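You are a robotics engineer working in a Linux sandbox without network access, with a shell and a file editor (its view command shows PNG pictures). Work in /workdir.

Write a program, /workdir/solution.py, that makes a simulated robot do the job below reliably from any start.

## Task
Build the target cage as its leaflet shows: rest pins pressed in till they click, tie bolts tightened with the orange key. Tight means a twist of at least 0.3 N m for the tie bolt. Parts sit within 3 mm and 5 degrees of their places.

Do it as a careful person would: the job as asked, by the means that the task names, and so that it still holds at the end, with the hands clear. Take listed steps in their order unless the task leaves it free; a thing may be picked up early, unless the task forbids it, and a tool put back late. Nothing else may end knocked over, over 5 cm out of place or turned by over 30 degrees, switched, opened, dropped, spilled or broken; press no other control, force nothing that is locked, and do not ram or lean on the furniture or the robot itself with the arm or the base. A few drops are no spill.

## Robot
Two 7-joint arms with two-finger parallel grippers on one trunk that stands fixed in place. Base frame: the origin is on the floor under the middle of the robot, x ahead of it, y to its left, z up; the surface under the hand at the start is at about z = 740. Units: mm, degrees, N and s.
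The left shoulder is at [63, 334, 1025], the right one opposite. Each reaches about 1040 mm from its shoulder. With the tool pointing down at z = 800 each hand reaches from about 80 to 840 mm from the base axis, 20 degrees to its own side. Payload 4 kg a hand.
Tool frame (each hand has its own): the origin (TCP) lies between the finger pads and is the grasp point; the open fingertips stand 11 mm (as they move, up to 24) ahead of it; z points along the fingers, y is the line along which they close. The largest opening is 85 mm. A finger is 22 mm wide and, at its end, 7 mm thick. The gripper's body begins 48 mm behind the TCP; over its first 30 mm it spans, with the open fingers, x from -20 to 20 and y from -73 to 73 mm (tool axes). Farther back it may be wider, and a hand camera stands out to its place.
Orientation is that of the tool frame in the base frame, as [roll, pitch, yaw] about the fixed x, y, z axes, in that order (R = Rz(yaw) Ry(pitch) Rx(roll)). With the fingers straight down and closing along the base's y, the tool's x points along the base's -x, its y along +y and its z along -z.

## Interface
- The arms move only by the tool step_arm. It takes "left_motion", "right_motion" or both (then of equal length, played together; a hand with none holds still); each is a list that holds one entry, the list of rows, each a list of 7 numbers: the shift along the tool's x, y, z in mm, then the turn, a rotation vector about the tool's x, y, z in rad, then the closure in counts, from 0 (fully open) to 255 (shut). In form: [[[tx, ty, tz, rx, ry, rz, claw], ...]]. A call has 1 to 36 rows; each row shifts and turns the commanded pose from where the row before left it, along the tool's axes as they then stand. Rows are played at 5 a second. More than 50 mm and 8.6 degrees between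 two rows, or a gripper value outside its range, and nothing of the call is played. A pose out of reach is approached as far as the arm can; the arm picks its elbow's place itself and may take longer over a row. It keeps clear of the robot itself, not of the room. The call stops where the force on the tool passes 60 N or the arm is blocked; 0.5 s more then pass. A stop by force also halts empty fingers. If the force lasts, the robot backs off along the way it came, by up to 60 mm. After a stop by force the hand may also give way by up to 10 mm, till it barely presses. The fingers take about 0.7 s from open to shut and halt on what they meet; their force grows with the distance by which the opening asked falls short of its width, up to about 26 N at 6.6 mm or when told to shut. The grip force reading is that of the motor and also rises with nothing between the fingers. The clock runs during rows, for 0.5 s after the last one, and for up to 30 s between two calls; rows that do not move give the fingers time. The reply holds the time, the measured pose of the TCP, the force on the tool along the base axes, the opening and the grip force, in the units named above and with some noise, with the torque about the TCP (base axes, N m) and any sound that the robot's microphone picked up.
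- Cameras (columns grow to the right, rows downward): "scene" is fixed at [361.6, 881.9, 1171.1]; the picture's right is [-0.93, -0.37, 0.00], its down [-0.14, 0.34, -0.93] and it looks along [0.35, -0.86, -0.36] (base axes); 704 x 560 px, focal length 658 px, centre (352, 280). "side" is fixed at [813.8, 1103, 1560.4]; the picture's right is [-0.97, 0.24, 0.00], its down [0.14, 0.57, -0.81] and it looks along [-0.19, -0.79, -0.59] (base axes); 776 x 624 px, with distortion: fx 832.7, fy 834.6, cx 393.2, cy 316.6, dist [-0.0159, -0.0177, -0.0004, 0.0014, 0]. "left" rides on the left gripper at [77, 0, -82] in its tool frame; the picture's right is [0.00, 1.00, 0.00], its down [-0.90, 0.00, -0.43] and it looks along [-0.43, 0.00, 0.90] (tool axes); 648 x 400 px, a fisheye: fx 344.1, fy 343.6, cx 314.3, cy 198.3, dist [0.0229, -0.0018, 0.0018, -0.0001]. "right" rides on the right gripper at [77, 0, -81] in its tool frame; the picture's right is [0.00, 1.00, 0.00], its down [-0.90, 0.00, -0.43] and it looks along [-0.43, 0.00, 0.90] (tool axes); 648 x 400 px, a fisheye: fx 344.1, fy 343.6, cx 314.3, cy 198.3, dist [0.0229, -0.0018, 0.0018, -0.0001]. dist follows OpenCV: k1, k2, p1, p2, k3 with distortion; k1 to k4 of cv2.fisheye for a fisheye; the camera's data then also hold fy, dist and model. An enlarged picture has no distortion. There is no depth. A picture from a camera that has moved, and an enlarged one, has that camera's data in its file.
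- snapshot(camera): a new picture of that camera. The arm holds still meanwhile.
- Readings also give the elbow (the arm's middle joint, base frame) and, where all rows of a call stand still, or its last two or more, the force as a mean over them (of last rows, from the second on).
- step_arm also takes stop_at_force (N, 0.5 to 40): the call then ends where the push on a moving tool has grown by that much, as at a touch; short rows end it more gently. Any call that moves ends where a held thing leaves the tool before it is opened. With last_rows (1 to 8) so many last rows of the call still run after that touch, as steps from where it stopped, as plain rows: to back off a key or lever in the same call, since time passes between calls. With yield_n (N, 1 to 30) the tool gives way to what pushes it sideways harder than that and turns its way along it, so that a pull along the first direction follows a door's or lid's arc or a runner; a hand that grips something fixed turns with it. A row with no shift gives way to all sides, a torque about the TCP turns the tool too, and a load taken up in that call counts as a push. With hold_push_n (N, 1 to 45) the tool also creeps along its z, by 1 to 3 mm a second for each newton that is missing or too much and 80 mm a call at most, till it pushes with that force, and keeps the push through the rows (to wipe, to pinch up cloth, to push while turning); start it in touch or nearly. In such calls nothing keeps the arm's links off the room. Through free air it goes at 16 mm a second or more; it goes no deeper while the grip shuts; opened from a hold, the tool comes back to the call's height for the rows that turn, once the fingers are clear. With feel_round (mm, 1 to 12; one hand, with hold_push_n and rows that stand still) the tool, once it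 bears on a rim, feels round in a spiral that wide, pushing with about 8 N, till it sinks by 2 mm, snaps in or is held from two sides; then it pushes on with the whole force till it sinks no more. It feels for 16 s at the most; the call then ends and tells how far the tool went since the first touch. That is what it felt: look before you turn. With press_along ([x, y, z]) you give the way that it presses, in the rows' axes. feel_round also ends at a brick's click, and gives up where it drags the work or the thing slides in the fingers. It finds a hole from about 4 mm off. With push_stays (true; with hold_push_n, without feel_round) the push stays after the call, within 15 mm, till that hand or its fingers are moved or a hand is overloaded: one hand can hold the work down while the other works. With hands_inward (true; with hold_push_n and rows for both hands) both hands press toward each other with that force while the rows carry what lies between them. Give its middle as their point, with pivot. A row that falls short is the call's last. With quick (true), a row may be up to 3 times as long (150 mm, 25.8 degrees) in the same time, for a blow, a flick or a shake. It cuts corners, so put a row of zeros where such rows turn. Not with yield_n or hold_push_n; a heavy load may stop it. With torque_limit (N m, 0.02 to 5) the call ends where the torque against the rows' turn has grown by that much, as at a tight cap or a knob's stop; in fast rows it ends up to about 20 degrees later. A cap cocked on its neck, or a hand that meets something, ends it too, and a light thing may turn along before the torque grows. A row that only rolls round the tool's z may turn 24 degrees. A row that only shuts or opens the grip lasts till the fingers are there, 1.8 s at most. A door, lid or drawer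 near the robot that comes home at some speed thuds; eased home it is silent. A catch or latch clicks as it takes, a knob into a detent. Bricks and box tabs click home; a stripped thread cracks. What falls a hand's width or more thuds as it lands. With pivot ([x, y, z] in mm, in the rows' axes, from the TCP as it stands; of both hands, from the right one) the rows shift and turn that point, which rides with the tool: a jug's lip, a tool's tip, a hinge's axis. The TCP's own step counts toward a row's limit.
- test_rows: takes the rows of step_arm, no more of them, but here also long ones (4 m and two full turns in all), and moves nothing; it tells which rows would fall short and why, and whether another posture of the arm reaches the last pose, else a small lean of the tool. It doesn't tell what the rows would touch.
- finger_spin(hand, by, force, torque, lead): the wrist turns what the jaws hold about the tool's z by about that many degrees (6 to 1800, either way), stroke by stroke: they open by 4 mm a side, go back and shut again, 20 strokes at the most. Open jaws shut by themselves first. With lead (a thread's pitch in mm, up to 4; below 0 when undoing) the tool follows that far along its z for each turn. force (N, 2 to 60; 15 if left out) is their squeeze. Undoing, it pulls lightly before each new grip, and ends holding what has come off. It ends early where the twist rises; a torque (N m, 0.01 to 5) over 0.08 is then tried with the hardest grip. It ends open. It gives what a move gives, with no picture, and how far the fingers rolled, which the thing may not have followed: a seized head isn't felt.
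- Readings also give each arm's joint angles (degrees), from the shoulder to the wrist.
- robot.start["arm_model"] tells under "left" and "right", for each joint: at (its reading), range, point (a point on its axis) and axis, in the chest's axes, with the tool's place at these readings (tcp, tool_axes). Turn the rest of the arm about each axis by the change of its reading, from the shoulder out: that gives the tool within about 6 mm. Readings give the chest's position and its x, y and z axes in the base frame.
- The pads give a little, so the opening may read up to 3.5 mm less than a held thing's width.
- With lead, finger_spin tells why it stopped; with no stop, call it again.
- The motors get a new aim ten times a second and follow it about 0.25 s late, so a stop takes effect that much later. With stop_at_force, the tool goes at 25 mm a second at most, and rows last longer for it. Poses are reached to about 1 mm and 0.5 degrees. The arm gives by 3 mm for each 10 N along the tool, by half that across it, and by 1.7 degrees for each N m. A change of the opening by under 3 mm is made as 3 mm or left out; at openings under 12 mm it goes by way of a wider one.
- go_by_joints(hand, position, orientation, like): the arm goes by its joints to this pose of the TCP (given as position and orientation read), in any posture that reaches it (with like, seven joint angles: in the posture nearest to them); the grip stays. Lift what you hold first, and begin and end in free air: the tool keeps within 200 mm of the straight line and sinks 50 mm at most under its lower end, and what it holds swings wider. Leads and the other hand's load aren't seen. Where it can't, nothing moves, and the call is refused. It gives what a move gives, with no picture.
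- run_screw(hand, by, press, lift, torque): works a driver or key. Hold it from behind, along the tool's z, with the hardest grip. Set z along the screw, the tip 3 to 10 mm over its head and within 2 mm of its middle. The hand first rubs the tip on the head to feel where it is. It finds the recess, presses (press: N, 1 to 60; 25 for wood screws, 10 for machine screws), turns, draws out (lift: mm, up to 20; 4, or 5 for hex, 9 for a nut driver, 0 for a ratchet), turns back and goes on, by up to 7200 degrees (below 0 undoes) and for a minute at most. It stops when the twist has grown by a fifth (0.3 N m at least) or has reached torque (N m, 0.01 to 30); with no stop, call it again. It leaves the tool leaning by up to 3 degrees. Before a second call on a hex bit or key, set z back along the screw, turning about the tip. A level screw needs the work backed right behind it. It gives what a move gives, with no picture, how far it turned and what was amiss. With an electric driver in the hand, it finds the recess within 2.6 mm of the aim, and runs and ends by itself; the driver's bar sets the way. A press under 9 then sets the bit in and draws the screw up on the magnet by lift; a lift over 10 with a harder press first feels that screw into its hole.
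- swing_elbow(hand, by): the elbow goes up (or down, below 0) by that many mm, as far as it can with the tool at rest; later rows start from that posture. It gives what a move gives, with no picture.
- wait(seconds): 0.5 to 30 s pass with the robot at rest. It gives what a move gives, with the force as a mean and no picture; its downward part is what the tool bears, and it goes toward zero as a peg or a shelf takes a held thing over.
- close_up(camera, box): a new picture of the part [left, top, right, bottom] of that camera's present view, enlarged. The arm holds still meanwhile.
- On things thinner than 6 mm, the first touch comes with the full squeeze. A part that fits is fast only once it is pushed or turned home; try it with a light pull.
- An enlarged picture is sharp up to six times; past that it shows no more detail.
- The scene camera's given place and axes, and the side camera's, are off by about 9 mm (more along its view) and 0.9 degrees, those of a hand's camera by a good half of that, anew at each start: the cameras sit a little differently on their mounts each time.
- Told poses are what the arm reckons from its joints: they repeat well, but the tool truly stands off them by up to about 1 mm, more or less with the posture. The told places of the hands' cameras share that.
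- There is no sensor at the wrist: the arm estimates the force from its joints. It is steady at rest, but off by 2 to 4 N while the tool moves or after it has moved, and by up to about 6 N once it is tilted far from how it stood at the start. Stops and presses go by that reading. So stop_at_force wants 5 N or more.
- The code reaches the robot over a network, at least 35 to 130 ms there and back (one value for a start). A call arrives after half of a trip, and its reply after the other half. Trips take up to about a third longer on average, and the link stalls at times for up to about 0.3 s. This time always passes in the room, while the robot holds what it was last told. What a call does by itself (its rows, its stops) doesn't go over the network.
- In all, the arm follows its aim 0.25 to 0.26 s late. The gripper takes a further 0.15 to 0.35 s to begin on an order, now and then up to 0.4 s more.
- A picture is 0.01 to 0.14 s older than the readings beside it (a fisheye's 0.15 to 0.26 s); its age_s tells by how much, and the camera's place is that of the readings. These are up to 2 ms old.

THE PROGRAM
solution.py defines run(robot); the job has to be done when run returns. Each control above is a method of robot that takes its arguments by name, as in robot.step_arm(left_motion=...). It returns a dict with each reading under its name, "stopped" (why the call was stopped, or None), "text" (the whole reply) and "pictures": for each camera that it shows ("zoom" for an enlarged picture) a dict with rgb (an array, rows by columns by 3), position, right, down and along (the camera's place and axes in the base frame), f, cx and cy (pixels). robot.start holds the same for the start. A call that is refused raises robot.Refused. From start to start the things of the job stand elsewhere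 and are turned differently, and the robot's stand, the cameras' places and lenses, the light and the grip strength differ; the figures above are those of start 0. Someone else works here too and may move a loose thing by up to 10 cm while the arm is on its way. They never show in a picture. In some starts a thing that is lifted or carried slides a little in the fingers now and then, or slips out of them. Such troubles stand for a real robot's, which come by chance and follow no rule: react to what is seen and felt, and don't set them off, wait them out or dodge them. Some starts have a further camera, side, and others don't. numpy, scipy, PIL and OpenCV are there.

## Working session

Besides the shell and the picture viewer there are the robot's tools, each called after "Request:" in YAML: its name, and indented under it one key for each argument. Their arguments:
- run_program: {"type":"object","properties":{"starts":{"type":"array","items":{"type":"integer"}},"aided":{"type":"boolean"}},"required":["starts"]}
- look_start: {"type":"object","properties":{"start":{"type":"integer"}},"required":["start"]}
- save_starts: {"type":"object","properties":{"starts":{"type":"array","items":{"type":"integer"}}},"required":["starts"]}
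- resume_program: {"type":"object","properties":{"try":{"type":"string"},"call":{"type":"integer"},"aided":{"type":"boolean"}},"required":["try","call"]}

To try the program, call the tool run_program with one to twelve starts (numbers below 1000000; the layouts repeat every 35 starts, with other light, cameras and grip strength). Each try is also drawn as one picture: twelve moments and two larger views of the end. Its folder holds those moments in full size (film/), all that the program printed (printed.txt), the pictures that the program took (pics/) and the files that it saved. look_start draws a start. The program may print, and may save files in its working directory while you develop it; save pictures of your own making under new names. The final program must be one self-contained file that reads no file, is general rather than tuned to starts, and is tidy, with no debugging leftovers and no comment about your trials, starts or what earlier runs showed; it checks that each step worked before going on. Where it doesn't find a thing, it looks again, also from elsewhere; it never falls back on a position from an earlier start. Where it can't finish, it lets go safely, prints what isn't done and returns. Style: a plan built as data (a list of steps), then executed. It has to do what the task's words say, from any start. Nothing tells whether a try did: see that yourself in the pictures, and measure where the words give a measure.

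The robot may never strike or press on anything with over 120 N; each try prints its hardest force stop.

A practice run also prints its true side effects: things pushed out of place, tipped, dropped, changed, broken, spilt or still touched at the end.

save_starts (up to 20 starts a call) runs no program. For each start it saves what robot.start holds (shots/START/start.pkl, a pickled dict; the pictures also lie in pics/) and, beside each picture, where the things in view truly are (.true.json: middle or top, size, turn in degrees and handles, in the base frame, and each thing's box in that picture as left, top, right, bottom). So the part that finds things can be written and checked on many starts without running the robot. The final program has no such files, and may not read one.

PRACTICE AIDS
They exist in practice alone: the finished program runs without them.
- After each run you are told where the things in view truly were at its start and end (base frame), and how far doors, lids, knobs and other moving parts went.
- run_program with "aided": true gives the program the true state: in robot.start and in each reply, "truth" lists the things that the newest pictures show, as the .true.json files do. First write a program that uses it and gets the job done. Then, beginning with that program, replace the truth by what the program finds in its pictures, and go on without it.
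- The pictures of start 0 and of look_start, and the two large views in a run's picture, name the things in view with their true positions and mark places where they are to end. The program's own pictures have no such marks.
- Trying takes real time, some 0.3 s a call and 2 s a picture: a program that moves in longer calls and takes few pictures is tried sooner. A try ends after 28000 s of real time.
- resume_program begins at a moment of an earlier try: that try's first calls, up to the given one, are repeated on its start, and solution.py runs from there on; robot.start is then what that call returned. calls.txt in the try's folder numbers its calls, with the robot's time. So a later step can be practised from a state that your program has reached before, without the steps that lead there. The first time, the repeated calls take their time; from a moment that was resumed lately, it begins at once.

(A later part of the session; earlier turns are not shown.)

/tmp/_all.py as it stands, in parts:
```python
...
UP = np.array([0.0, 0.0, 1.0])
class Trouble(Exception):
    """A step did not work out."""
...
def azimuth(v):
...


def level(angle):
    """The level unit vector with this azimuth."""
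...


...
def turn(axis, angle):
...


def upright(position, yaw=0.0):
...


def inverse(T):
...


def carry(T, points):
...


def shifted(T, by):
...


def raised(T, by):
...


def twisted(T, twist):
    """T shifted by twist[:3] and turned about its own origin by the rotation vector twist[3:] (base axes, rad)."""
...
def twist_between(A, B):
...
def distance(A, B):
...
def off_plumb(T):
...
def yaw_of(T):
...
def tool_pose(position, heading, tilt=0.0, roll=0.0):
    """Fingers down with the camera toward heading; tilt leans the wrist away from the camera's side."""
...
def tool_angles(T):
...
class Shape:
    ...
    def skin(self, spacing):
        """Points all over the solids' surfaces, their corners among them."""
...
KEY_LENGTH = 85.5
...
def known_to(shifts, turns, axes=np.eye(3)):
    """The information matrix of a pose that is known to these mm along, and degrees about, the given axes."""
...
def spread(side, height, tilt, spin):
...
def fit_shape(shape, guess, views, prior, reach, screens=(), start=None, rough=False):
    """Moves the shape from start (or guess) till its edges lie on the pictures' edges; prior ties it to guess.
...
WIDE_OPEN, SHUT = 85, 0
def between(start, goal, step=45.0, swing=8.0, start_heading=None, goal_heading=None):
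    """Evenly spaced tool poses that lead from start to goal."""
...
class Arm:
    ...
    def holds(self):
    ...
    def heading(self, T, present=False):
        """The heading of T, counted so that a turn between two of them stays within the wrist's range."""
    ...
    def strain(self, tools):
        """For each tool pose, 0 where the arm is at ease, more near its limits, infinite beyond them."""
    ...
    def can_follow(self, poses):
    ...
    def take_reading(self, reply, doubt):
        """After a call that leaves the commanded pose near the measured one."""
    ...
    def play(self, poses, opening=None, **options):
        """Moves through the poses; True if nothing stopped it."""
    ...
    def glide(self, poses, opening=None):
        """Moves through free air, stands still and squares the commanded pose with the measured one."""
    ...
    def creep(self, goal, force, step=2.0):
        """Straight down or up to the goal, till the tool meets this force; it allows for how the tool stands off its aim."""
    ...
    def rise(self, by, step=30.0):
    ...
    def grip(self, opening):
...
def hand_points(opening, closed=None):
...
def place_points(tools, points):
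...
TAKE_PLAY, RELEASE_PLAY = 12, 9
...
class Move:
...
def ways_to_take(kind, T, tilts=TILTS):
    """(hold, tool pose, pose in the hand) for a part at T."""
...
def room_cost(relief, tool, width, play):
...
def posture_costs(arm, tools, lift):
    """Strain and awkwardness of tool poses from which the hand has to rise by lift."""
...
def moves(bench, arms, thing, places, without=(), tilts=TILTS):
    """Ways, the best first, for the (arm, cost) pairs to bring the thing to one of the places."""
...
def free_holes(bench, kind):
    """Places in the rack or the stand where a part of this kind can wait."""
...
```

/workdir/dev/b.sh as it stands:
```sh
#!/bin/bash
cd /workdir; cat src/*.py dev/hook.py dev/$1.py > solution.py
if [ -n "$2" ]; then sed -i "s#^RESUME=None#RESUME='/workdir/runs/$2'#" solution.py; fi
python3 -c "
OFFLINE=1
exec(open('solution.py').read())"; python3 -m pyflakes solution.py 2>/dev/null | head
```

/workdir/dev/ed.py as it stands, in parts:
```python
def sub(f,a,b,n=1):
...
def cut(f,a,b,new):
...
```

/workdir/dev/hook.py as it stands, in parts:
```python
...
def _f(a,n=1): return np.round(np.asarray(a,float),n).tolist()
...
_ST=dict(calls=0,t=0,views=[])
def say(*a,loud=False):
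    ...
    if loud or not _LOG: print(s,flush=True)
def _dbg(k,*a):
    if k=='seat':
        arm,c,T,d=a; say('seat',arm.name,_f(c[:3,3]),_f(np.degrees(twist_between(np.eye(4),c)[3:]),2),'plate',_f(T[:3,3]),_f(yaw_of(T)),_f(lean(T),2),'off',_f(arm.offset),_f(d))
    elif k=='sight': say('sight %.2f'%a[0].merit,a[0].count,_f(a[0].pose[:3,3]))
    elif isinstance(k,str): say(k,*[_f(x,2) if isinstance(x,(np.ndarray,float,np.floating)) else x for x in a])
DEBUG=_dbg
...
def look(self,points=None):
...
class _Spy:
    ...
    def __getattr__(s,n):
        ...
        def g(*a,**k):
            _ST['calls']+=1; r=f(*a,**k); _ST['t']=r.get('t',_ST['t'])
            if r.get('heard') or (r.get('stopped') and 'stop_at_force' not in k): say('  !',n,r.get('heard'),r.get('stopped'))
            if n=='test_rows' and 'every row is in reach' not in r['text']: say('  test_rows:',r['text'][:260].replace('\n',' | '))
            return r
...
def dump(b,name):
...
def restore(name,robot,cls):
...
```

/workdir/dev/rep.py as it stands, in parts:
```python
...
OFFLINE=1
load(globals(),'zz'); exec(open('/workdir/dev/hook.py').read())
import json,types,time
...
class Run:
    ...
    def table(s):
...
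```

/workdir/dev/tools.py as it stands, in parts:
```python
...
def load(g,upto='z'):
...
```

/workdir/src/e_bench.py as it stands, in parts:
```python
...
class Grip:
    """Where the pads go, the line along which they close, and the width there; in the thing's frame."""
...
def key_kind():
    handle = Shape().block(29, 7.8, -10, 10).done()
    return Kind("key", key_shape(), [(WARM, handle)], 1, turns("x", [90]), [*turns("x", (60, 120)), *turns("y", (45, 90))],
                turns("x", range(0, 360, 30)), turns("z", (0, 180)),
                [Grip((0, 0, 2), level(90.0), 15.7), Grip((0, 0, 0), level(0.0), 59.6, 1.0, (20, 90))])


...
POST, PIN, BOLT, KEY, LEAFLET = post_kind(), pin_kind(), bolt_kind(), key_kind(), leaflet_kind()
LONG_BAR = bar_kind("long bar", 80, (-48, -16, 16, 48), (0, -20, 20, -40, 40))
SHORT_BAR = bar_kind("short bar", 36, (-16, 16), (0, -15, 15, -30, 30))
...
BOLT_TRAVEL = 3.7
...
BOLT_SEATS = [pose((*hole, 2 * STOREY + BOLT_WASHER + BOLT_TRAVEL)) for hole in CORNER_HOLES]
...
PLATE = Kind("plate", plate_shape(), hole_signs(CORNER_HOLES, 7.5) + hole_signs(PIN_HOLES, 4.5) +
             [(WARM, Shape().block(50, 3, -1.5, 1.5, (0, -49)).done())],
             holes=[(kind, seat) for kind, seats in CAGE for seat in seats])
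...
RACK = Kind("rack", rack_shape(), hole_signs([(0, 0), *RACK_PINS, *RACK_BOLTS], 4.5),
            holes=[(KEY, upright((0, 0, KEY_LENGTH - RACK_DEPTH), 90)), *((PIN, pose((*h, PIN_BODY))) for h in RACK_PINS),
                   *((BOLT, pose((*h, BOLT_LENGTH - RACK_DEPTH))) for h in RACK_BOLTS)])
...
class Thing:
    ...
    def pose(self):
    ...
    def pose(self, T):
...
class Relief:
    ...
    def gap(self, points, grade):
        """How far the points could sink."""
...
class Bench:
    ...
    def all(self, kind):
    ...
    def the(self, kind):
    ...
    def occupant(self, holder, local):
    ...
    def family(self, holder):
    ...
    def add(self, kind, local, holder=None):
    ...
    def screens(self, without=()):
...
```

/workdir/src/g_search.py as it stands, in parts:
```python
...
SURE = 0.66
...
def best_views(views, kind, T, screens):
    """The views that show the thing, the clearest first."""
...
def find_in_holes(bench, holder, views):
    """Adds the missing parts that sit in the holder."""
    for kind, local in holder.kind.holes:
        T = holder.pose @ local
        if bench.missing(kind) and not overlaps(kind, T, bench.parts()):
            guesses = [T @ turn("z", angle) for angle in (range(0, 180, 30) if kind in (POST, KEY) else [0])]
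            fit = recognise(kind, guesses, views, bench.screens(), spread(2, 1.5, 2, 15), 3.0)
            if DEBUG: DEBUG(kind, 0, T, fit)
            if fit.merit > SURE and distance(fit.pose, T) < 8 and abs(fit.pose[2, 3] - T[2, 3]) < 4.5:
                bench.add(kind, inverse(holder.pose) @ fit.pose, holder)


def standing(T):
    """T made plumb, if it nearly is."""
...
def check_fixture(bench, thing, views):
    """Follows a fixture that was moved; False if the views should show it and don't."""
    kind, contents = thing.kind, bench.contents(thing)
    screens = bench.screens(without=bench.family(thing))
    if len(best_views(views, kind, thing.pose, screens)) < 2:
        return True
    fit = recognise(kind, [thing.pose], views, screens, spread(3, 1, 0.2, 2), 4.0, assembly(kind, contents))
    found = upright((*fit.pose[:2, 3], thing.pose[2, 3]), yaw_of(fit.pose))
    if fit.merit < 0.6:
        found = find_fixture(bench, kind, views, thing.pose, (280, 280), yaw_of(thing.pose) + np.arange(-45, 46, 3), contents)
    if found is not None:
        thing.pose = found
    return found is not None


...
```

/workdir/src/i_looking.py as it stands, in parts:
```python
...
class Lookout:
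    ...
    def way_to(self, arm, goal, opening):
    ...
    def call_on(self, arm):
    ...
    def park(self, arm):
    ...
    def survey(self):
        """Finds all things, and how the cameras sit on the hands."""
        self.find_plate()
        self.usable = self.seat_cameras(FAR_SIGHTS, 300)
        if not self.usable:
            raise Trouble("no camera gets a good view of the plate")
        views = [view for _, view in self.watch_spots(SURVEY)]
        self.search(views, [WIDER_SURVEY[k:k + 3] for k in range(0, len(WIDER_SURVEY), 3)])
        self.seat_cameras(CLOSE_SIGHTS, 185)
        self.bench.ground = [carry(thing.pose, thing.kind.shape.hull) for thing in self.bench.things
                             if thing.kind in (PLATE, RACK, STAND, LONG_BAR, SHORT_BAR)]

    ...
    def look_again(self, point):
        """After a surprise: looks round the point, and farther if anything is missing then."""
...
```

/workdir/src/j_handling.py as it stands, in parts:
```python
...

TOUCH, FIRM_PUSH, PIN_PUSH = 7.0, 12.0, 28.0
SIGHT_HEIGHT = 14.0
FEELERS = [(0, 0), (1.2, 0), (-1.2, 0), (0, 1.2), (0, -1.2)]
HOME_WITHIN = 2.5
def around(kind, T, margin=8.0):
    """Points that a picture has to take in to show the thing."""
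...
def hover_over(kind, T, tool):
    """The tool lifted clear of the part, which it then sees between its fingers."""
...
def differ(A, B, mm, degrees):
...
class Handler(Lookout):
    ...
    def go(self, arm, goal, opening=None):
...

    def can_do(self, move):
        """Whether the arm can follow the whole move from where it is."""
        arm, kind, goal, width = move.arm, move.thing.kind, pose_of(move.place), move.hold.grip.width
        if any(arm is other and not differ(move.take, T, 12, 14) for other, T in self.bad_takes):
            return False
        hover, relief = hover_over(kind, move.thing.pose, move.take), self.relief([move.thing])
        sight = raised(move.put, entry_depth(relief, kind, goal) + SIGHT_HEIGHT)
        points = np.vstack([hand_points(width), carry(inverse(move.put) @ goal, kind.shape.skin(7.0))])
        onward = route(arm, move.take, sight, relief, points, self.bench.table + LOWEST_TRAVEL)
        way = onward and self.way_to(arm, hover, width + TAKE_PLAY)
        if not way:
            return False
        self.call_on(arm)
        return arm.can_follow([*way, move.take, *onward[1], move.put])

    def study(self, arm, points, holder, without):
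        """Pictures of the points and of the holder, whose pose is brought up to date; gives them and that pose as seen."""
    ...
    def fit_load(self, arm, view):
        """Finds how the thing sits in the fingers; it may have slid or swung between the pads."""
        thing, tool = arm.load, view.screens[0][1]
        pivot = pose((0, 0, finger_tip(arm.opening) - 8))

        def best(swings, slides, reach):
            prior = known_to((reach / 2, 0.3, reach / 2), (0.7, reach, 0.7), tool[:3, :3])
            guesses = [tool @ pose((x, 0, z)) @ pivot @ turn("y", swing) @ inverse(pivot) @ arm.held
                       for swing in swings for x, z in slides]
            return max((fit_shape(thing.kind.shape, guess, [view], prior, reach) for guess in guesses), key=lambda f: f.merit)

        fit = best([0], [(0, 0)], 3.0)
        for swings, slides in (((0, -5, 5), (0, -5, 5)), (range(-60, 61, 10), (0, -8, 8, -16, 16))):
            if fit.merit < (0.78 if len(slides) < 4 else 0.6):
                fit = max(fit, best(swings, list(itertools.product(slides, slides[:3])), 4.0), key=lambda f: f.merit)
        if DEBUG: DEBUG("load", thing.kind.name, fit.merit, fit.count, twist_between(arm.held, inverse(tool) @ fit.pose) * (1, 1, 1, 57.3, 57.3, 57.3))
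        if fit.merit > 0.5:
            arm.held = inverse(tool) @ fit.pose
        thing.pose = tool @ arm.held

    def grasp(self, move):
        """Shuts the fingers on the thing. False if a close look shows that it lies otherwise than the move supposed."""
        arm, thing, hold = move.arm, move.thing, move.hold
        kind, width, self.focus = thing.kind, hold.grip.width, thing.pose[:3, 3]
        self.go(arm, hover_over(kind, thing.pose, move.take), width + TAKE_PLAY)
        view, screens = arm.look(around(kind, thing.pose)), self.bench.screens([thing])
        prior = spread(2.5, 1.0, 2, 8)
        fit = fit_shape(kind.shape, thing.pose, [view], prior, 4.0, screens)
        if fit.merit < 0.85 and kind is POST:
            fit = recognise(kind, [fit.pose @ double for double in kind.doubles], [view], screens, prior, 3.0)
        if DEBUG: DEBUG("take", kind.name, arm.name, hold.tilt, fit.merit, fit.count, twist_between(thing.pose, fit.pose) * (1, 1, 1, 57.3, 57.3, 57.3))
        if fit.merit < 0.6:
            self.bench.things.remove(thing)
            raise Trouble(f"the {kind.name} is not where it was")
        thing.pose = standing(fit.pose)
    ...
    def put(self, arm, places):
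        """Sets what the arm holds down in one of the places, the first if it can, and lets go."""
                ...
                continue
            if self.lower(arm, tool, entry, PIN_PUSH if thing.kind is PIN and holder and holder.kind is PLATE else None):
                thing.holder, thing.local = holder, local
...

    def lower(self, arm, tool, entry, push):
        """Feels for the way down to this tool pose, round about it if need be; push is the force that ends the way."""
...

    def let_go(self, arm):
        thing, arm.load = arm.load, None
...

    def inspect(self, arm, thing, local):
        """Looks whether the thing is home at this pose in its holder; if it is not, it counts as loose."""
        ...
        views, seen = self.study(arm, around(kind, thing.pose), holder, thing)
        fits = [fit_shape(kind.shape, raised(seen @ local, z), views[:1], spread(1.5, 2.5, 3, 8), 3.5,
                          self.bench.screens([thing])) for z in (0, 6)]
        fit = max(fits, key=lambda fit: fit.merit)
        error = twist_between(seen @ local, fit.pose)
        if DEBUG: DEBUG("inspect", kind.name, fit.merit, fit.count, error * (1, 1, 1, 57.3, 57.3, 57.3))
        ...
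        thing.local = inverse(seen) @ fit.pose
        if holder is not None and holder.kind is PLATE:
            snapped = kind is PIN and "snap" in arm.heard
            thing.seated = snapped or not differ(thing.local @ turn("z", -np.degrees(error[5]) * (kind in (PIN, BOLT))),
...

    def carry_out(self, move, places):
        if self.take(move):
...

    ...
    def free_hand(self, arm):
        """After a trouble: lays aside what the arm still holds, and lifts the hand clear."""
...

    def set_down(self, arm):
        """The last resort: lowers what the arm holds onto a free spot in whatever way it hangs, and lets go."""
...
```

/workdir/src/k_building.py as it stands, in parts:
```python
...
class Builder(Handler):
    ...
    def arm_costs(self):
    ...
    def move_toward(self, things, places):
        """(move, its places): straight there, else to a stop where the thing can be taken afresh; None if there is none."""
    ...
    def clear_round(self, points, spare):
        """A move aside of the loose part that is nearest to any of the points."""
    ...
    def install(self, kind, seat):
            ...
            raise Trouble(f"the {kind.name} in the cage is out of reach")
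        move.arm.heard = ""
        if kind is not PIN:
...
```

```bash
cd /workdir/dev && python3 - <<'E'
from ed import *
j='j_handling.py'
sub(j,'TOUCH, FIRM_PUSH, PIN_PUSH = 7.0, 12.0, 28.0','TOUCH, PUSH_LIMIT = 7.0, 30.0')
cut(j,'    def lower(','    def let_go','''    def lower(self, arm, tool, entry, clicks):
        """Feels for the way down to this tool pose, round about it if need be."""
        height, arm.heard = entry, ""
        for x, y in FEELERS:
            target = shifted(tool, carry(turn("z", tool_angles(tool)[0]), (x, y, 0)))
            arm.glide(between(arm.aim, raised(target, min(entry, height + 8) + 3), 8))
            arm.creep(raised(target, -3), TOUCH, 2.0 if height < 30 else 3.0)
            height = first = arm.tool[2, 3] - tool[2, 3]
            if height < entry - 2.5 and (clicks or height > 1.5):
                self.push(arm, target, (9, 16, 23) if clicks else (6,))
                height = arm.tool[2, 3] - tool[2, 3]
            if DEBUG: DEBUG("lower", (x, y), entry, first, height, arm.tool[:2, 3] - target[:2, 3], arm.force, arm.heard)
            if not arm.holds():
                raise Trouble(f"the {arm.load.kind.name} has left the fingers")
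            if height < HOME_WITHIN or "snap" in arm.heard:
                return True
        return False

    @staticmethod
    def push(arm, tool, depths):
        """The arm is springy: it aims deeper and deeper under the pose, till it is there or something snaps home."""
        for depth in depths:
            if "snap" in arm.heard or not arm.play(between(arm.aim, raised(arm.aim, tool[2, 3] - depth - arm.aim[2, 3]), 2.0),
                                                   stop_at_force=PUSH_LIMIT):
                break

''')
sub(j,'PIN_PUSH if thing.kind is PIN and holder and holder.kind is PLATE else None','thing.kind is PIN and holder is self.bench.the(PLATE)')
sub(j,'''        fits = [fit_shape(kind.shape, raised(seen @ local, z), views[:1], spread(1.5, 2.5, 3, 8), 3.5,
                          self.bench.screens([thing])) for z in (0, 6)]''','''        prior, heights = (spread(1.5, 0.7, 3, 8), [0]) if kind is PIN else (spread(1.2, 2.0, 3, 8), [0, 7])
        fits = [fit_shape(kind.shape, raised(seen @ local, z), views[:1], prior, 3.5, self.bench.screens([thing]))
                for z in heights]''')
sub(j,'fit = max(fits, key=lambda fit: fit.merit)\n        error','fit = fits[-1] if fits[-1].merit > fits[0].merit + 0.05 else fits[0]\n        error')
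cut(j,'        if holder is not None and holder.kind is PLATE:\n            snapped','    def carry_out','''        spin = turn("z", -np.degrees(error[5]) * np.sign(local[2, 2]) * (kind in (PIN, BOLT)))
        if holder is None or differ(thing.local @ spin, local, *((HOME_WITHIN, 4.5) if holder.kind is PLATE else (4, 15))):
            thing.local, thing.holder = standing(thing.pose), None
        if holder is self.bench.the(PLATE) and ("snap" in arm.heard if kind is PIN else thing.holder is holder):
            thing.local, thing.holder, thing.seated = local, holder, True

''')
sub(j,'prior = known_to((reach / 2, 0.3, reach / 2), (0.7, reach, 0.7), tool[:3, :3])','prior = known_to((reach / 2, 0.3, reach / 2), (0.7, reach, 0.7), tool[:3, :3]) + firm * spread(99, 0.6, 99, 99)')
sub(j,'def best(swings, slides, reach):','def best(swings, slides, reach, firm=False):')
sub(j,'best([0], [(0, 0)], 3.0)','best([0], [(0, 0)], 3.0, firm=thing.kind is PIN)')
sub(j,'''        prior = spread(2.5, 1.0, 2, 8)
        fit = fit_shape(kind.shape, thing.pose, [view], prior, 4.0, screens)
''','''        prior = spread(3, 0.5 if kind is PIN else 1.2, 2, 8)
        fit = max((fit_shape(kind.shape, thing.pose, [view], prior, reach, screens) for reach in (3.0, 7.0)),
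                  key=lambda fit: fit.merit)
''')
k='k_building.py'
cut(k,'        move.arm.heard = ""',None,'''        arm, arm.heard = move.arm, ""
        if kind is not PIN:
            self.go(arm, hover_over(kind, thing.pose, move.take), move.hold.grip.width + TAKE_PLAY)
        elif self.grasp(move):
            before = arm.tool
            self.push(arm, before, (12, 22))
            thing.seated = distance(before, arm.tool) < 2 and arm.holds()
            self.let_go(arm)
        return self.inspect(arm, thing, local)
''')
sub('g_search.py','if fit.merit > SURE and distance(fit.pose, T) < 8','if fit.merit > SURE - (0.05 if holder.kind is PLATE else 0.15) and distance(fit.pose, T) < 8')
sub('g_search.py','''                bench.add(kind, inverse(holder.pose) @ fit.pose, holder)''','''                bench.add(kind, local if kind is PIN else inverse(holder.pose) @ fit.pose, holder)''')
sub('e_bench.py','Grip((0, 0, 2), level(90.0), 15.7)','Grip((0, 0, -8), level(90.0), 15.7, leans=(0, 20))')
E
cat > ../src/l_tightening.py <<'E'


# ---------------------------------------------------------------- tightening

KEY_TIP = np.array([0.0, 0.0, -KEY_LENGTH])
KEY_STRAIN = 0.72       # the most at which an arm can still turn the key plumb
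THREAD_PITCH = 1.25


def key_strains(arm, tops):
    """How hard it is for the arm to hold the key plumb on bolt heads at these points."""
    tools = np.array([tool_pose(top + UP * (KEY_LENGTH + 14), azimuth(top - arm.shoulder)) for top in tops.reshape(-1, 3)])
    return arm.strain(tools).reshape(tops.shape[:-1])


def free_shifts(bench):
    """The shifts by which the cage can slide in a straight line without meeting anything or leaving the table."""
    plate = bench.the(PLATE)
    relief, border = bench.relief(bench.family(plate)), ConvexHull(np.vstack(bench.ground)[:, :2]).equations
    lengths = np.arange(15.0, 300, 15)
    shifts = level(np.arange(0.0, 360, 8))[:, None] * lengths[:, None]
    points = carry(plate.pose, PLATE.shape.skin(9.0) * (1, 1, 0)) + shifts[:, :, None]
    heights = np.where(lengths[:, None] < 40, relief.height(points, 0), relief.height(points, 2)).max(-1)
    on_table = ((plate.pose[:3, 3] + shifts)[..., :2] @ border[:, :2].T + border[:, 2]).max(-1) < -30
    return shifts[np.logical_and.accumulate((heights < bench.table + 1) & on_table, axis=1)]


class Fitter(Builder):
    """Tightens the bolts; for that the cage may have to be slid nearer, and back again."""

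    def key_takes(self, arm):
        """Ways for the arm to draw the key from the rack with the fingers plumb."""
        key = self.bench.the(KEY)
        places = [(key.holder, key.local)]
        return list(itertools.islice(moves(self.bench, [(arm, 0.0)], key, places, tilts=[0.0]), 4))

    def key_is_home(self):
        return self.bench.the(KEY).holder is self.bench.the(RACK)

    def stow_key(self):
        key, places = self.bench.the(KEY), free_holes(self.bench, KEY)
        if self.active.load is key:
            return self.put(self.active, places)
        found = self.move_toward([key], places) or self.clear_round(key.pose[None, :3, 3], [key])
        if found is None:
            raise Trouble("there is no way to bring the key to the rack")
        return self.carry_out(*found)

    def slide_cage(self, goal):
        """Takes the cage by a bar and slides it over the table till the plate has this pose."""
        plate = self.bench.the(PLATE)
        start, twist = plate.pose, twist_between(plate.pose, goal)
        count = int(max(distance(start, goal) / 5, np.degrees(abs(twist[5])))) + 2
        steps = np.array([twisted(start, s * twist) @ inverse(start) for s in np.linspace(0, 1, count)])
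        surroundings, options = self.relief(self.bench.family(plate)), []
        for bar in self.bench.all(LONG_BAR) + self.bench.all(SHORT_BAR):
            relief = self.relief([bar])
            for hold, take, _ in ways_to_take(bar.kind, bar.pose):
                tools = steps[np.linspace(0, count - 1, 7).astype(int)] @ take
                room = room_cost(relief, take, hold.grip.width, TAKE_PLAY) + 3 * hold.grip.cost + 2 * (bar.kind is SHORT_BAR)
                if np.isfinite(room) and surroundings.gap(place_points(tools, hand_points(40)), 1).min() > 0:
                    options += [Move(cost + room + posture_costs(arm, tools, 50).max(), arm, bar, hold, take, None, tools[-1])
                                for arm, cost in self.arm_costs()]
        for move in sorted((move for move in options if np.isfinite(move.cost)), key=lambda move: move.cost)[:30]:
            arm, hover = move.arm, hover_over(move.thing.kind, move.thing.pose, move.take)
            self.call_on(arm)
            way = self.way_to(arm, hover, move.hold.grip.width + TAKE_PLAY)
            if way and not self.is_bad(move) and arm.can_follow([*way, *(steps[::6] @ move.take), raised(move.put, 50)]):
                break
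        else:
            raise Trouble("there is no way to slide the cage")
        if DEBUG: DEBUG("slide", arm.name, move.thing.kind.name, move.hold.grip.point, move.hold.tilt, move.cost, twist[:2])
        if self.grasp(move):
            bar, before, arm.load = move.thing, arm.tool, None
            arm.glide([arm.aim]) if arm.play(list(steps @ arm.aim), stop_at_force=PUSH_LIMIT) else None
            if DEBUG: DEBUG("slid", arm.force, arm.reading["stopped"], twist_between(arm.aim, arm.tool) * (1, 1, 1, 57.3, 57.3, 57.3))
            moved = arm.tool @ inverse(before) @ start
            plate.pose, arm.load = upright((*moved[:2, 3], start[2, 3]), yaw_of(moved)), bar
            self.focus = plate.pose[:3, 3]
            self.let_go(arm)
            view = arm.look()
            check_fixture(self.bench, plate, [view])
            self.study(arm, around(bar.kind, bar.pose), plate, None)

    def bring_near(self, bolt, arms):
        """Slides the cage to where one of the arms reaches this bolt, and as many of the other slack ones as may be."""
        plate, shifts = self.bench.the(PLATE), free_shifts(self.bench)
        tops = np.array([other.pose[:3, 3] for other in [bolt, *self.bench.all(BOLT)] if not other.tight])
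        strains = np.array([key_strains(arm, tops + shifts[:, None]) for arm in arms]).reshape(-1, len(tops))
        costs = np.sum(5 * (strains > KEY_STRAIN - 0.08), 1) + 3 * np.minimum(strains, 1).max(1) ** 2
        costs = np.where(strains[:, 0] < KEY_STRAIN - 0.03, costs + np.tile(np.linalg.norm(shifts, axis=1), len(arms)) / 80, np.inf)
        if not np.isfinite(costs).any():
            raise Trouble("the cage can't be slid to where the key reaches its bolts")
        self.slide_cage(shifted(plate.pose, shifts[np.argmin(costs) % len(shifts)]))

    def cage_is_home(self):
        return not differ(self.bench.the(PLATE).pose, self.home, 15, 8)

    def slide_cage_home(self):
        plate, shifts = self.bench.the(PLATE), free_shifts(self.bench)
        way = (self.home[:3, 3] - plate.pose[:3, 3]) * (1, 1, 0)
        misses = np.linalg.norm(shifts - way, axis=1)
        if len(shifts) and misses.min() > 22 < np.linalg.norm(way):
            way = shifts[np.argmin(misses)]
        self.slide_cage(upright(plate.pose[:3, 3] + way, yaw_of(self.home)))

    def is_tight(self, seat):
        bolt = self.bench.occupant(self.bench.the(PLATE), seat)
        return bolt is not None and bolt.tight

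    def tighten(self, seat):
        """One more move toward having the bolt in this seat tight."""
        bolt, key = self.bench.occupant(self.bench.the(PLATE), seat), self.bench.the(KEY)
        top = bolt.pose[None, :3, 3]
        if self.active.load is key and key_strains(self.active, top)[0] < KEY_STRAIN:
            return self.turn_key(self.active, bolt)
        if not self.key_is_home():
            return self.stow_key()
        takes = {arm: ways for arm in self.usable if (ways := self.key_takes(arm))}
        slack = np.array([other.pose[:3, 3] for other in self.bench.all(BOLT) if not other.tight])
        for arm in sorted(takes, key=lambda arm: np.minimum(key_strains(arm, slack), 2).sum()):
            if key_strains(arm, top)[0] < KEY_STRAIN - 0.02 and (move := next(filter(self.can_do, takes[arm]), None)):
                return self.take(move)
        return self.bring_near(bolt, list(takes))

    def set_key(self, arm, bolt):
        """Brings the key's tip just over the bolt's head. False if the key sits askew in the fingers."""
        def over(top, height):
            tool = tool_pose((0, 0, 0), azimuth(top - arm.shoulder))
            return shifted(tool, top + UP * height - carry(tool @ arm.held, KEY_TIP))

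        self.focus = bolt.pose[:3, 3]
        sight = over(self.focus, 14)
        if distance(sight, arm.aim) < 25:
            arm.rise(max(0.0, sight[2, 3] - arm.aim[2, 3]))
            arm.glide(between(arm.aim, sight, 45, 8, arm.heading(arm.aim, present=True), arm.heading(sight)))
        else:
            self.go(arm, sight)
        points = np.vstack([around(KEY, arm.tool @ arm.held), self.focus + 20 * level(np.arange(0.0, 360, 45))])
        views, seen = self.study(arm, points, bolt.holder, bolt)
        fit = fit_shape(BOLT.shape, seen @ bolt.local, views[:1], spread(1.5, 0.7, 0.5, 5), 3.0, self.bench.screens([bolt]))
        if DEBUG: DEBUG("bolt", fit.merit, fit.count, fit.pose[:3, 3] - (seen @ bolt.local)[:3, 3], "tip", carry(arm.held, KEY_TIP), off_plumb(arm.held))
        if np.linalg.norm(carry(arm.held, KEY_TIP)[:2]) > 4 or off_plumb(arm.held) > 4:
            return False
        arm.glide(between(arm.aim, over((fit.pose if fit.merit > 0.5 else seen @ bolt.local)[:3, 3], 5)))
        return True

    def turn_key(self, arm, bolt):
        if not self.set_key(arm, bolt):
            return self.stow_key()
        reply = arm.take_reading(self.robot.run_screw(hand=arm.name, by=1500, press=10, lift=5, torque=0.45), 1.0)
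        if DEBUG: DEBUG("screw", reply["text"].replace("\n", " | "))
        if not arm.holds():
            raise Trouble("the key has left the fingers")
        sunk = reply.get("turned", 0) / 360 * THREAD_PITCH
        bolt.local = raised(bolt.local, -min(sunk, bolt.local[2, 3] - BOLT_SEATS[0][2, 3] + BOLT_TRAVEL))
        if reply["stopped"] and "no recess" not in reply["stopped"]:
            if DEBUG: DEBUG("ck")
            bolt.tight = True
        arm.rise(12, 4)
E
cat > ../src/m_plan.py <<'E'


# ---------------------------------------------------------------- the plan

@dataclass
class Step:
    title: str
    is_done: callable
    advance: callable       # one move toward being done
    moves_left: int = 16
    troubles_left: int = 5


def make_plan(fitter):
    """The leaflet's steps in their order; within each, the seats that are farthest from the robot come first."""
    def far_first(seats):
        return enumerate(sorted(seats, key=lambda seat: -np.linalg.norm((fitter.home @ seat)[:2, 3])), 1)

    bind = functools.partial
    plan = [Step(f"leaflet step {number}: {kind.name} {k} of {len(seats)}", bind(fitter.is_seated, kind, seat),
                 bind(fitter.install, kind, seat))
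            for number, (kind, seats) in enumerate(CAGE, 2) for k, seat in far_first(seats)]
    plan += [Step(f"tighten tie bolt {k} of 4", bind(fitter.is_tight, seat), bind(fitter.tighten, seat))
             for k, seat in far_first(BOLT_SEATS)]
    return plan + [Step("put the key back", fitter.key_is_home, fitter.stow_key),
                   Step("slide the cage back", fitter.cage_is_home, fitter.slide_cage_home)]


def execute(fitter, plan):
    """Always works on the first step that is not done, so that what comes undone is done again."""
    while step := next((step for step in plan if not step.is_done()), None):
        if not step.moves_left or not step.troubles_left:
            raise Trouble(f"{step.title} fails again and again")
        step.moves_left -= 1
        if DEBUG: DEBUG("step", step.title, fitter)
        try:
            step.advance()
        except Trouble as trouble:
            print(f"{step.title}: {trouble}")
            if DEBUG: DEBUG("trouble", trouble)
            step.troubles_left -= 1
            fitter.free_hand(fitter.active)
            fitter.look_again(fitter.focus)


def run(robot):
    fitter, plan = Fitter(robot), None
    try:
        fitter.survey()
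        plan = make_plan(fitter)
        execute(fitter, plan)
    except Trouble as trouble:
        print(f"Giving up: {trouble}")
    fitter.withdraw()
E
python3 - <<'E'
from ed import *
sub('j_handling.py','''        if any(arm is other and not differ(move.take, T, 12, 14) for other, T in self.bad_takes):
''','''        if self.is_bad(move):
''')
sub('j_handling.py','    def can_do(self','''    def is_bad(self, move):
        """Whether much the same take has gone wrong before."""
        return any(arm is move.arm and not differ(move.take, T, 12, 14) for arm, T in self.bad_takes)

    def can_do(self''')
sub('j_handling.py','    def set_down(self','''    def withdraw(self):
        """Leaves both hands empty and clear of the bench."""
        for arm in self.arms if self.home is not None else ():
            with contextlib.suppress(Trouble):
                if arm.asked_opening == SHUT:
                    self.free_hand(arm)
                self.park(arm)

    def set_down(self''')
sub('g_search.py','''    if len(best_views(views, kind, thing.pose, screens)) < 2:
        return True''','''    if len(best_views(views, kind, thing.pose, screens)) < min(2, len(views)):
        return True''')
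sub('i_looking.py','''        self.bench.ground = [''','''        self.home = self.bench.the(PLATE).pose
        self.bench.ground = [''')
sub('/workdir/dev/hook.py',"    elif isinstance(k,str): say(","""    elif k=='step': _ST['b']=None; _B[:]=[a[1]]; dump(a[1],f'ck{_ST["calls"]}.pkl'); say('STEP',a[0])
    elif k=='ck': dump(_B[0],f'ck{_ST["calls"]}.pkl'); say('CK')
    elif k=='check' and a[2]>.7: pass
    elif k=='trouble':
        say('TROUBLE',a[0]); _B.append(1)
        _ST['troubles']=_ST.get('troubles',0)+1
        if _ST['troubles']>MAXT: raise Trouble('dev stop')
    elif isinstance(k,str): say(""")
sub('/workdir/dev/hook.py',"def _dbg(","_B=[]\ndef _dbg(")
sub('/workdir/dev/hook.py',"""say('sight %.2f'%a[0].merit,a[0].count,_f(a[0].pose[:3,3]))""","""a[0].merit<.9 and say('sight %.2f'%a[0].merit,a[0].count,_f(a[0].pose[:3,3]))""")
sub('/workdir/dev/hook.py',"r['text'][:260]","r['text'][:130]")
E
sed -i 's/globals().get(.Builder.,Lookout)/Fitter/' rep.py
cat > e9.py <<'E'
def run(robot):
    robot=_Spy(robot)
    b=restore(RESUME,robot,Fitter) if RESUME else Fitter(robot)
    if RESUME: _ST['troubles']=0
    try:
        if not RESUME: b.survey()
        execute(b,make_plan(b))
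        b.withdraw()
    except Trouble as t: say('GIVE UP',t,loud=True)
    finally: dump(b,'bench.pkl'); say('end',loud=True)
RESUME=None
MAXT=2
E
cd ..; dev/b.sh e9
```

```text
(no output)
```

```bash
cd /workdir; ls; wc -l src/*.py dev/*.py solution.py; cat dev/b.sh; cat dev/hook.py; cat dev/e9.py
```

```text
dev
pics
runs
shots
solution.py
src
start0
v
   122 src/a_geometry.py
   223 src/b_shapes.py
   327 src/c_vision.py
   163 src/d_arms.py
   236 src/e_bench.py
    80 src/f_routes.py
   172 src/g_search.py
   175 src/h_moves.py
   184 src/i_looking.py
   273 src/j_handling.py
   113 src/k_building.py
   160 src/l_tightening.py
    54 src/m_plan.py
     2 src/z_debug.py
    57 dev/ba0.py
   488 dev/base_old.py
    36 dev/e1.py
    22 dev/e2.py
    22 dev/e3.py
    22 dev/e4.py
    30 dev/e5.py
    20 dev/e6.py
    48 dev/e7.py
     5 dev/e8.py
    12 dev/e9.py
     6 dev/ed.py
    12 dev/grip.py
    64 dev/hook.py
    26 dev/lay.py
    57 dev/lib0.py
    77 dev/lib1.py
    52 dev/meas.py
    24 dev/meas2.py
    40 dev/meas3.py
    14 dev/meas4.py
    27 dev/meas5.py
    15 dev/meas6.py
     5 dev/mock.py
    16 dev/mock0.py
    14 dev/mont.py
     6 dev/pm.py
    30 dev/rep.py
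    21 dev/t1.py
     9 dev/t10.py
    13 dev/t11.py
    14 dev/t2.py
    11 dev/t3.py
    19 dev/t4.py
    36 dev/t5.py
    24 dev/t6.py
    18 dev/t7.py
    13 dev/t8.py
     4 dev/t9.py
    30 dev/tools.py
  2360 solution.py
  6103 total
#!/bin/bash
cd /workdir; cat src/*.py dev/hook.py dev/$1.py > solution.py
if [ -n "$2" ]; then sed -i "s#^RESUME=None#RESUME='/workdir/runs/$2'#" solution.py; fi
python3 -c "
OFFLINE=1
exec(open('solution.py').read())"; python3 -m pyflakes solution.py 2>/dev/null | head

import pickle as _pk, time as _tm, io as _io
_T0=_tm.time()
def _f(a,n=1): return np.round(np.asarray(a,float),n).tolist()
_LOG=open('log.txt','w') if 'OFFLINE' not in globals() else None
_ST=dict(calls=0,t=0,views=[])
def say(*a,loud=False):
    s=f'[{_tm.time()-_T0:4.0f}|{_tm.process_time():4.0f}|t{_ST["t"]:.0f}|c{_ST["calls"]}|v{len(_ST["views"])-1}] '+' '.join(str(x) for x in a)
    if _LOG: _LOG.write(s+'\n'); _LOG.flush()
    if loud or not _LOG: print(s,flush=True)
_B=[]
def _dbg(k,*a):
    if k=='seat':
        arm,c,T,d=a; say('seat',arm.name,_f(c[:3,3]),_f(np.degrees(twist_between(np.eye(4),c)[3:]),2),'plate',_f(T[:3,3]),_f(yaw_of(T)),_f(lean(T),2),'off',_f(arm.offset),_f(d))
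    elif k=='sight': a[0].merit<.9 and say('sight %.2f'%a[0].merit,a[0].count,_f(a[0].pose[:3,3]))
    elif k=='step': _ST['b']=None; _B[:]=[a[1]]; dump(a[1],f'ck{_ST["calls"]}.pkl'); say('STEP',a[0])
    elif k=='ck': dump(_B[0],f'ck{_ST["calls"]}.pkl'); say('CK')
    elif k=='check' and a[2]>.7: pass
    elif k=='trouble':
        say('TROUBLE',a[0]); _B.append(1)
        _ST['troubles']=_ST.get('troubles',0)+1
        if _ST['troubles']>MAXT: raise Trouble('dev stop')
    elif isinstance(k,str): say(k,*[_f(x,2) if isinstance(x,(np.ndarray,float,np.floating)) else x for x in a])
DEBUG=_dbg
_look=Arm.look
def look(self,points=None):
    v=_look(self,points); _ST['views'].append((self.name,v.pose,v.screens[0][1],self.opening,_ST['calls'])); return v
Arm.look=look
_review=review
def review(bench,views,outward,thorough):
    _review(bench,views,outward,thorough); say('review',len(views),thorough,{k.name:bench.missing(k) for k in (RACK,LEAFLET,STAND,*PARTS) if bench.missing(k)})
_KINDS={k.name:k for k in (PLATE,RACK,STAND,LEAFLET,UNSEEN,*PARTS)}
class _Spy:
    def __init__(s,r): s._r=r; s.start=r.start; s.Refused=r.Refused
    def __getattr__(s,n):
        f=getattr(s._r,n)
        def g(*a,**k):
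            _ST['calls']+=1; r=f(*a,**k); _ST['t']=r.get('t',_ST['t'])
            if r.get('heard') or (r.get('stopped') and 'stop_at_force' not in k): say('  !',n,r.get('heard'),r.get('stopped'))
            if n=='test_rows' and 'every row is in reach' not in r['text']: say('  test_rows:',r['text'][:130].replace('\n',' | '))
            return r
        return g
class _P(_pk.Pickler):
    def persistent_id(s,o):
        if isinstance(o,Kind): return ('kind',o.name)
        if isinstance(o,_Spy): return ('robot',)
        if isinstance(o,View): return ('view',{k:v for k,v in o.__dict__.items() if k in('pose','focal','centre','lens','size')})
        if isinstance(o,Thing) : return ('thing',id(o),o.__dict__) if id(o) not in s.seen and not s.seen.add(id(o)) else ('thing',id(o),None)
        if isinstance(o,(Arm,Bench)): return ('obj',type(o).__name__,id(o),o.__dict__ if id(o) not in s.seen and not s.seen.add(id(o)) else None)
def dump(b,name):
    for a in b.arms: a.reading={k:v for k,v in a.reading.items() if k!='pictures'}
    with open(name,'wb') as f: p=_P(f); p.seen=set(); p.dump((b.__dict__,_ST))
def restore(name,robot,cls):
    objs={}
    class U(_pk.Unpickler):
        def persistent_load(s,i):
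            if i[0]=='kind': return _KINDS[i[1]]
            if i[0]=='robot': return robot
            if i[0]=='view': v=View.__new__(View); v.__dict__.update(i[1]); v.screens=[]; return v
            c,k,d=(Thing,i[1],i[2]) if i[0]=='thing' else (globals()[i[1]],i[2],i[3])
            o=objs.setdefault(k,c.__new__(c))
            if d is not None: o.__dict__.update(d)
            return o
    d,st=U(open(name,'rb')).load(); b=cls.__new__(cls); b.__dict__.update(d); _ST.update(st); return b
def run(robot):
    robot=_Spy(robot)
    b=restore(RESUME,robot,Fitter) if RESUME else Fitter(robot)
    if RESUME: _ST['troubles']=0
    try:
        if not RESUME: b.survey()
        execute(b,make_plan(b))
        b.withdraw()
    except Trouble as t: say('GIVE UP',t,loud=True)
    finally: dump(b,'bench.pkl'); say('end',loud=True)
RESUME=None
MAXT=2
```

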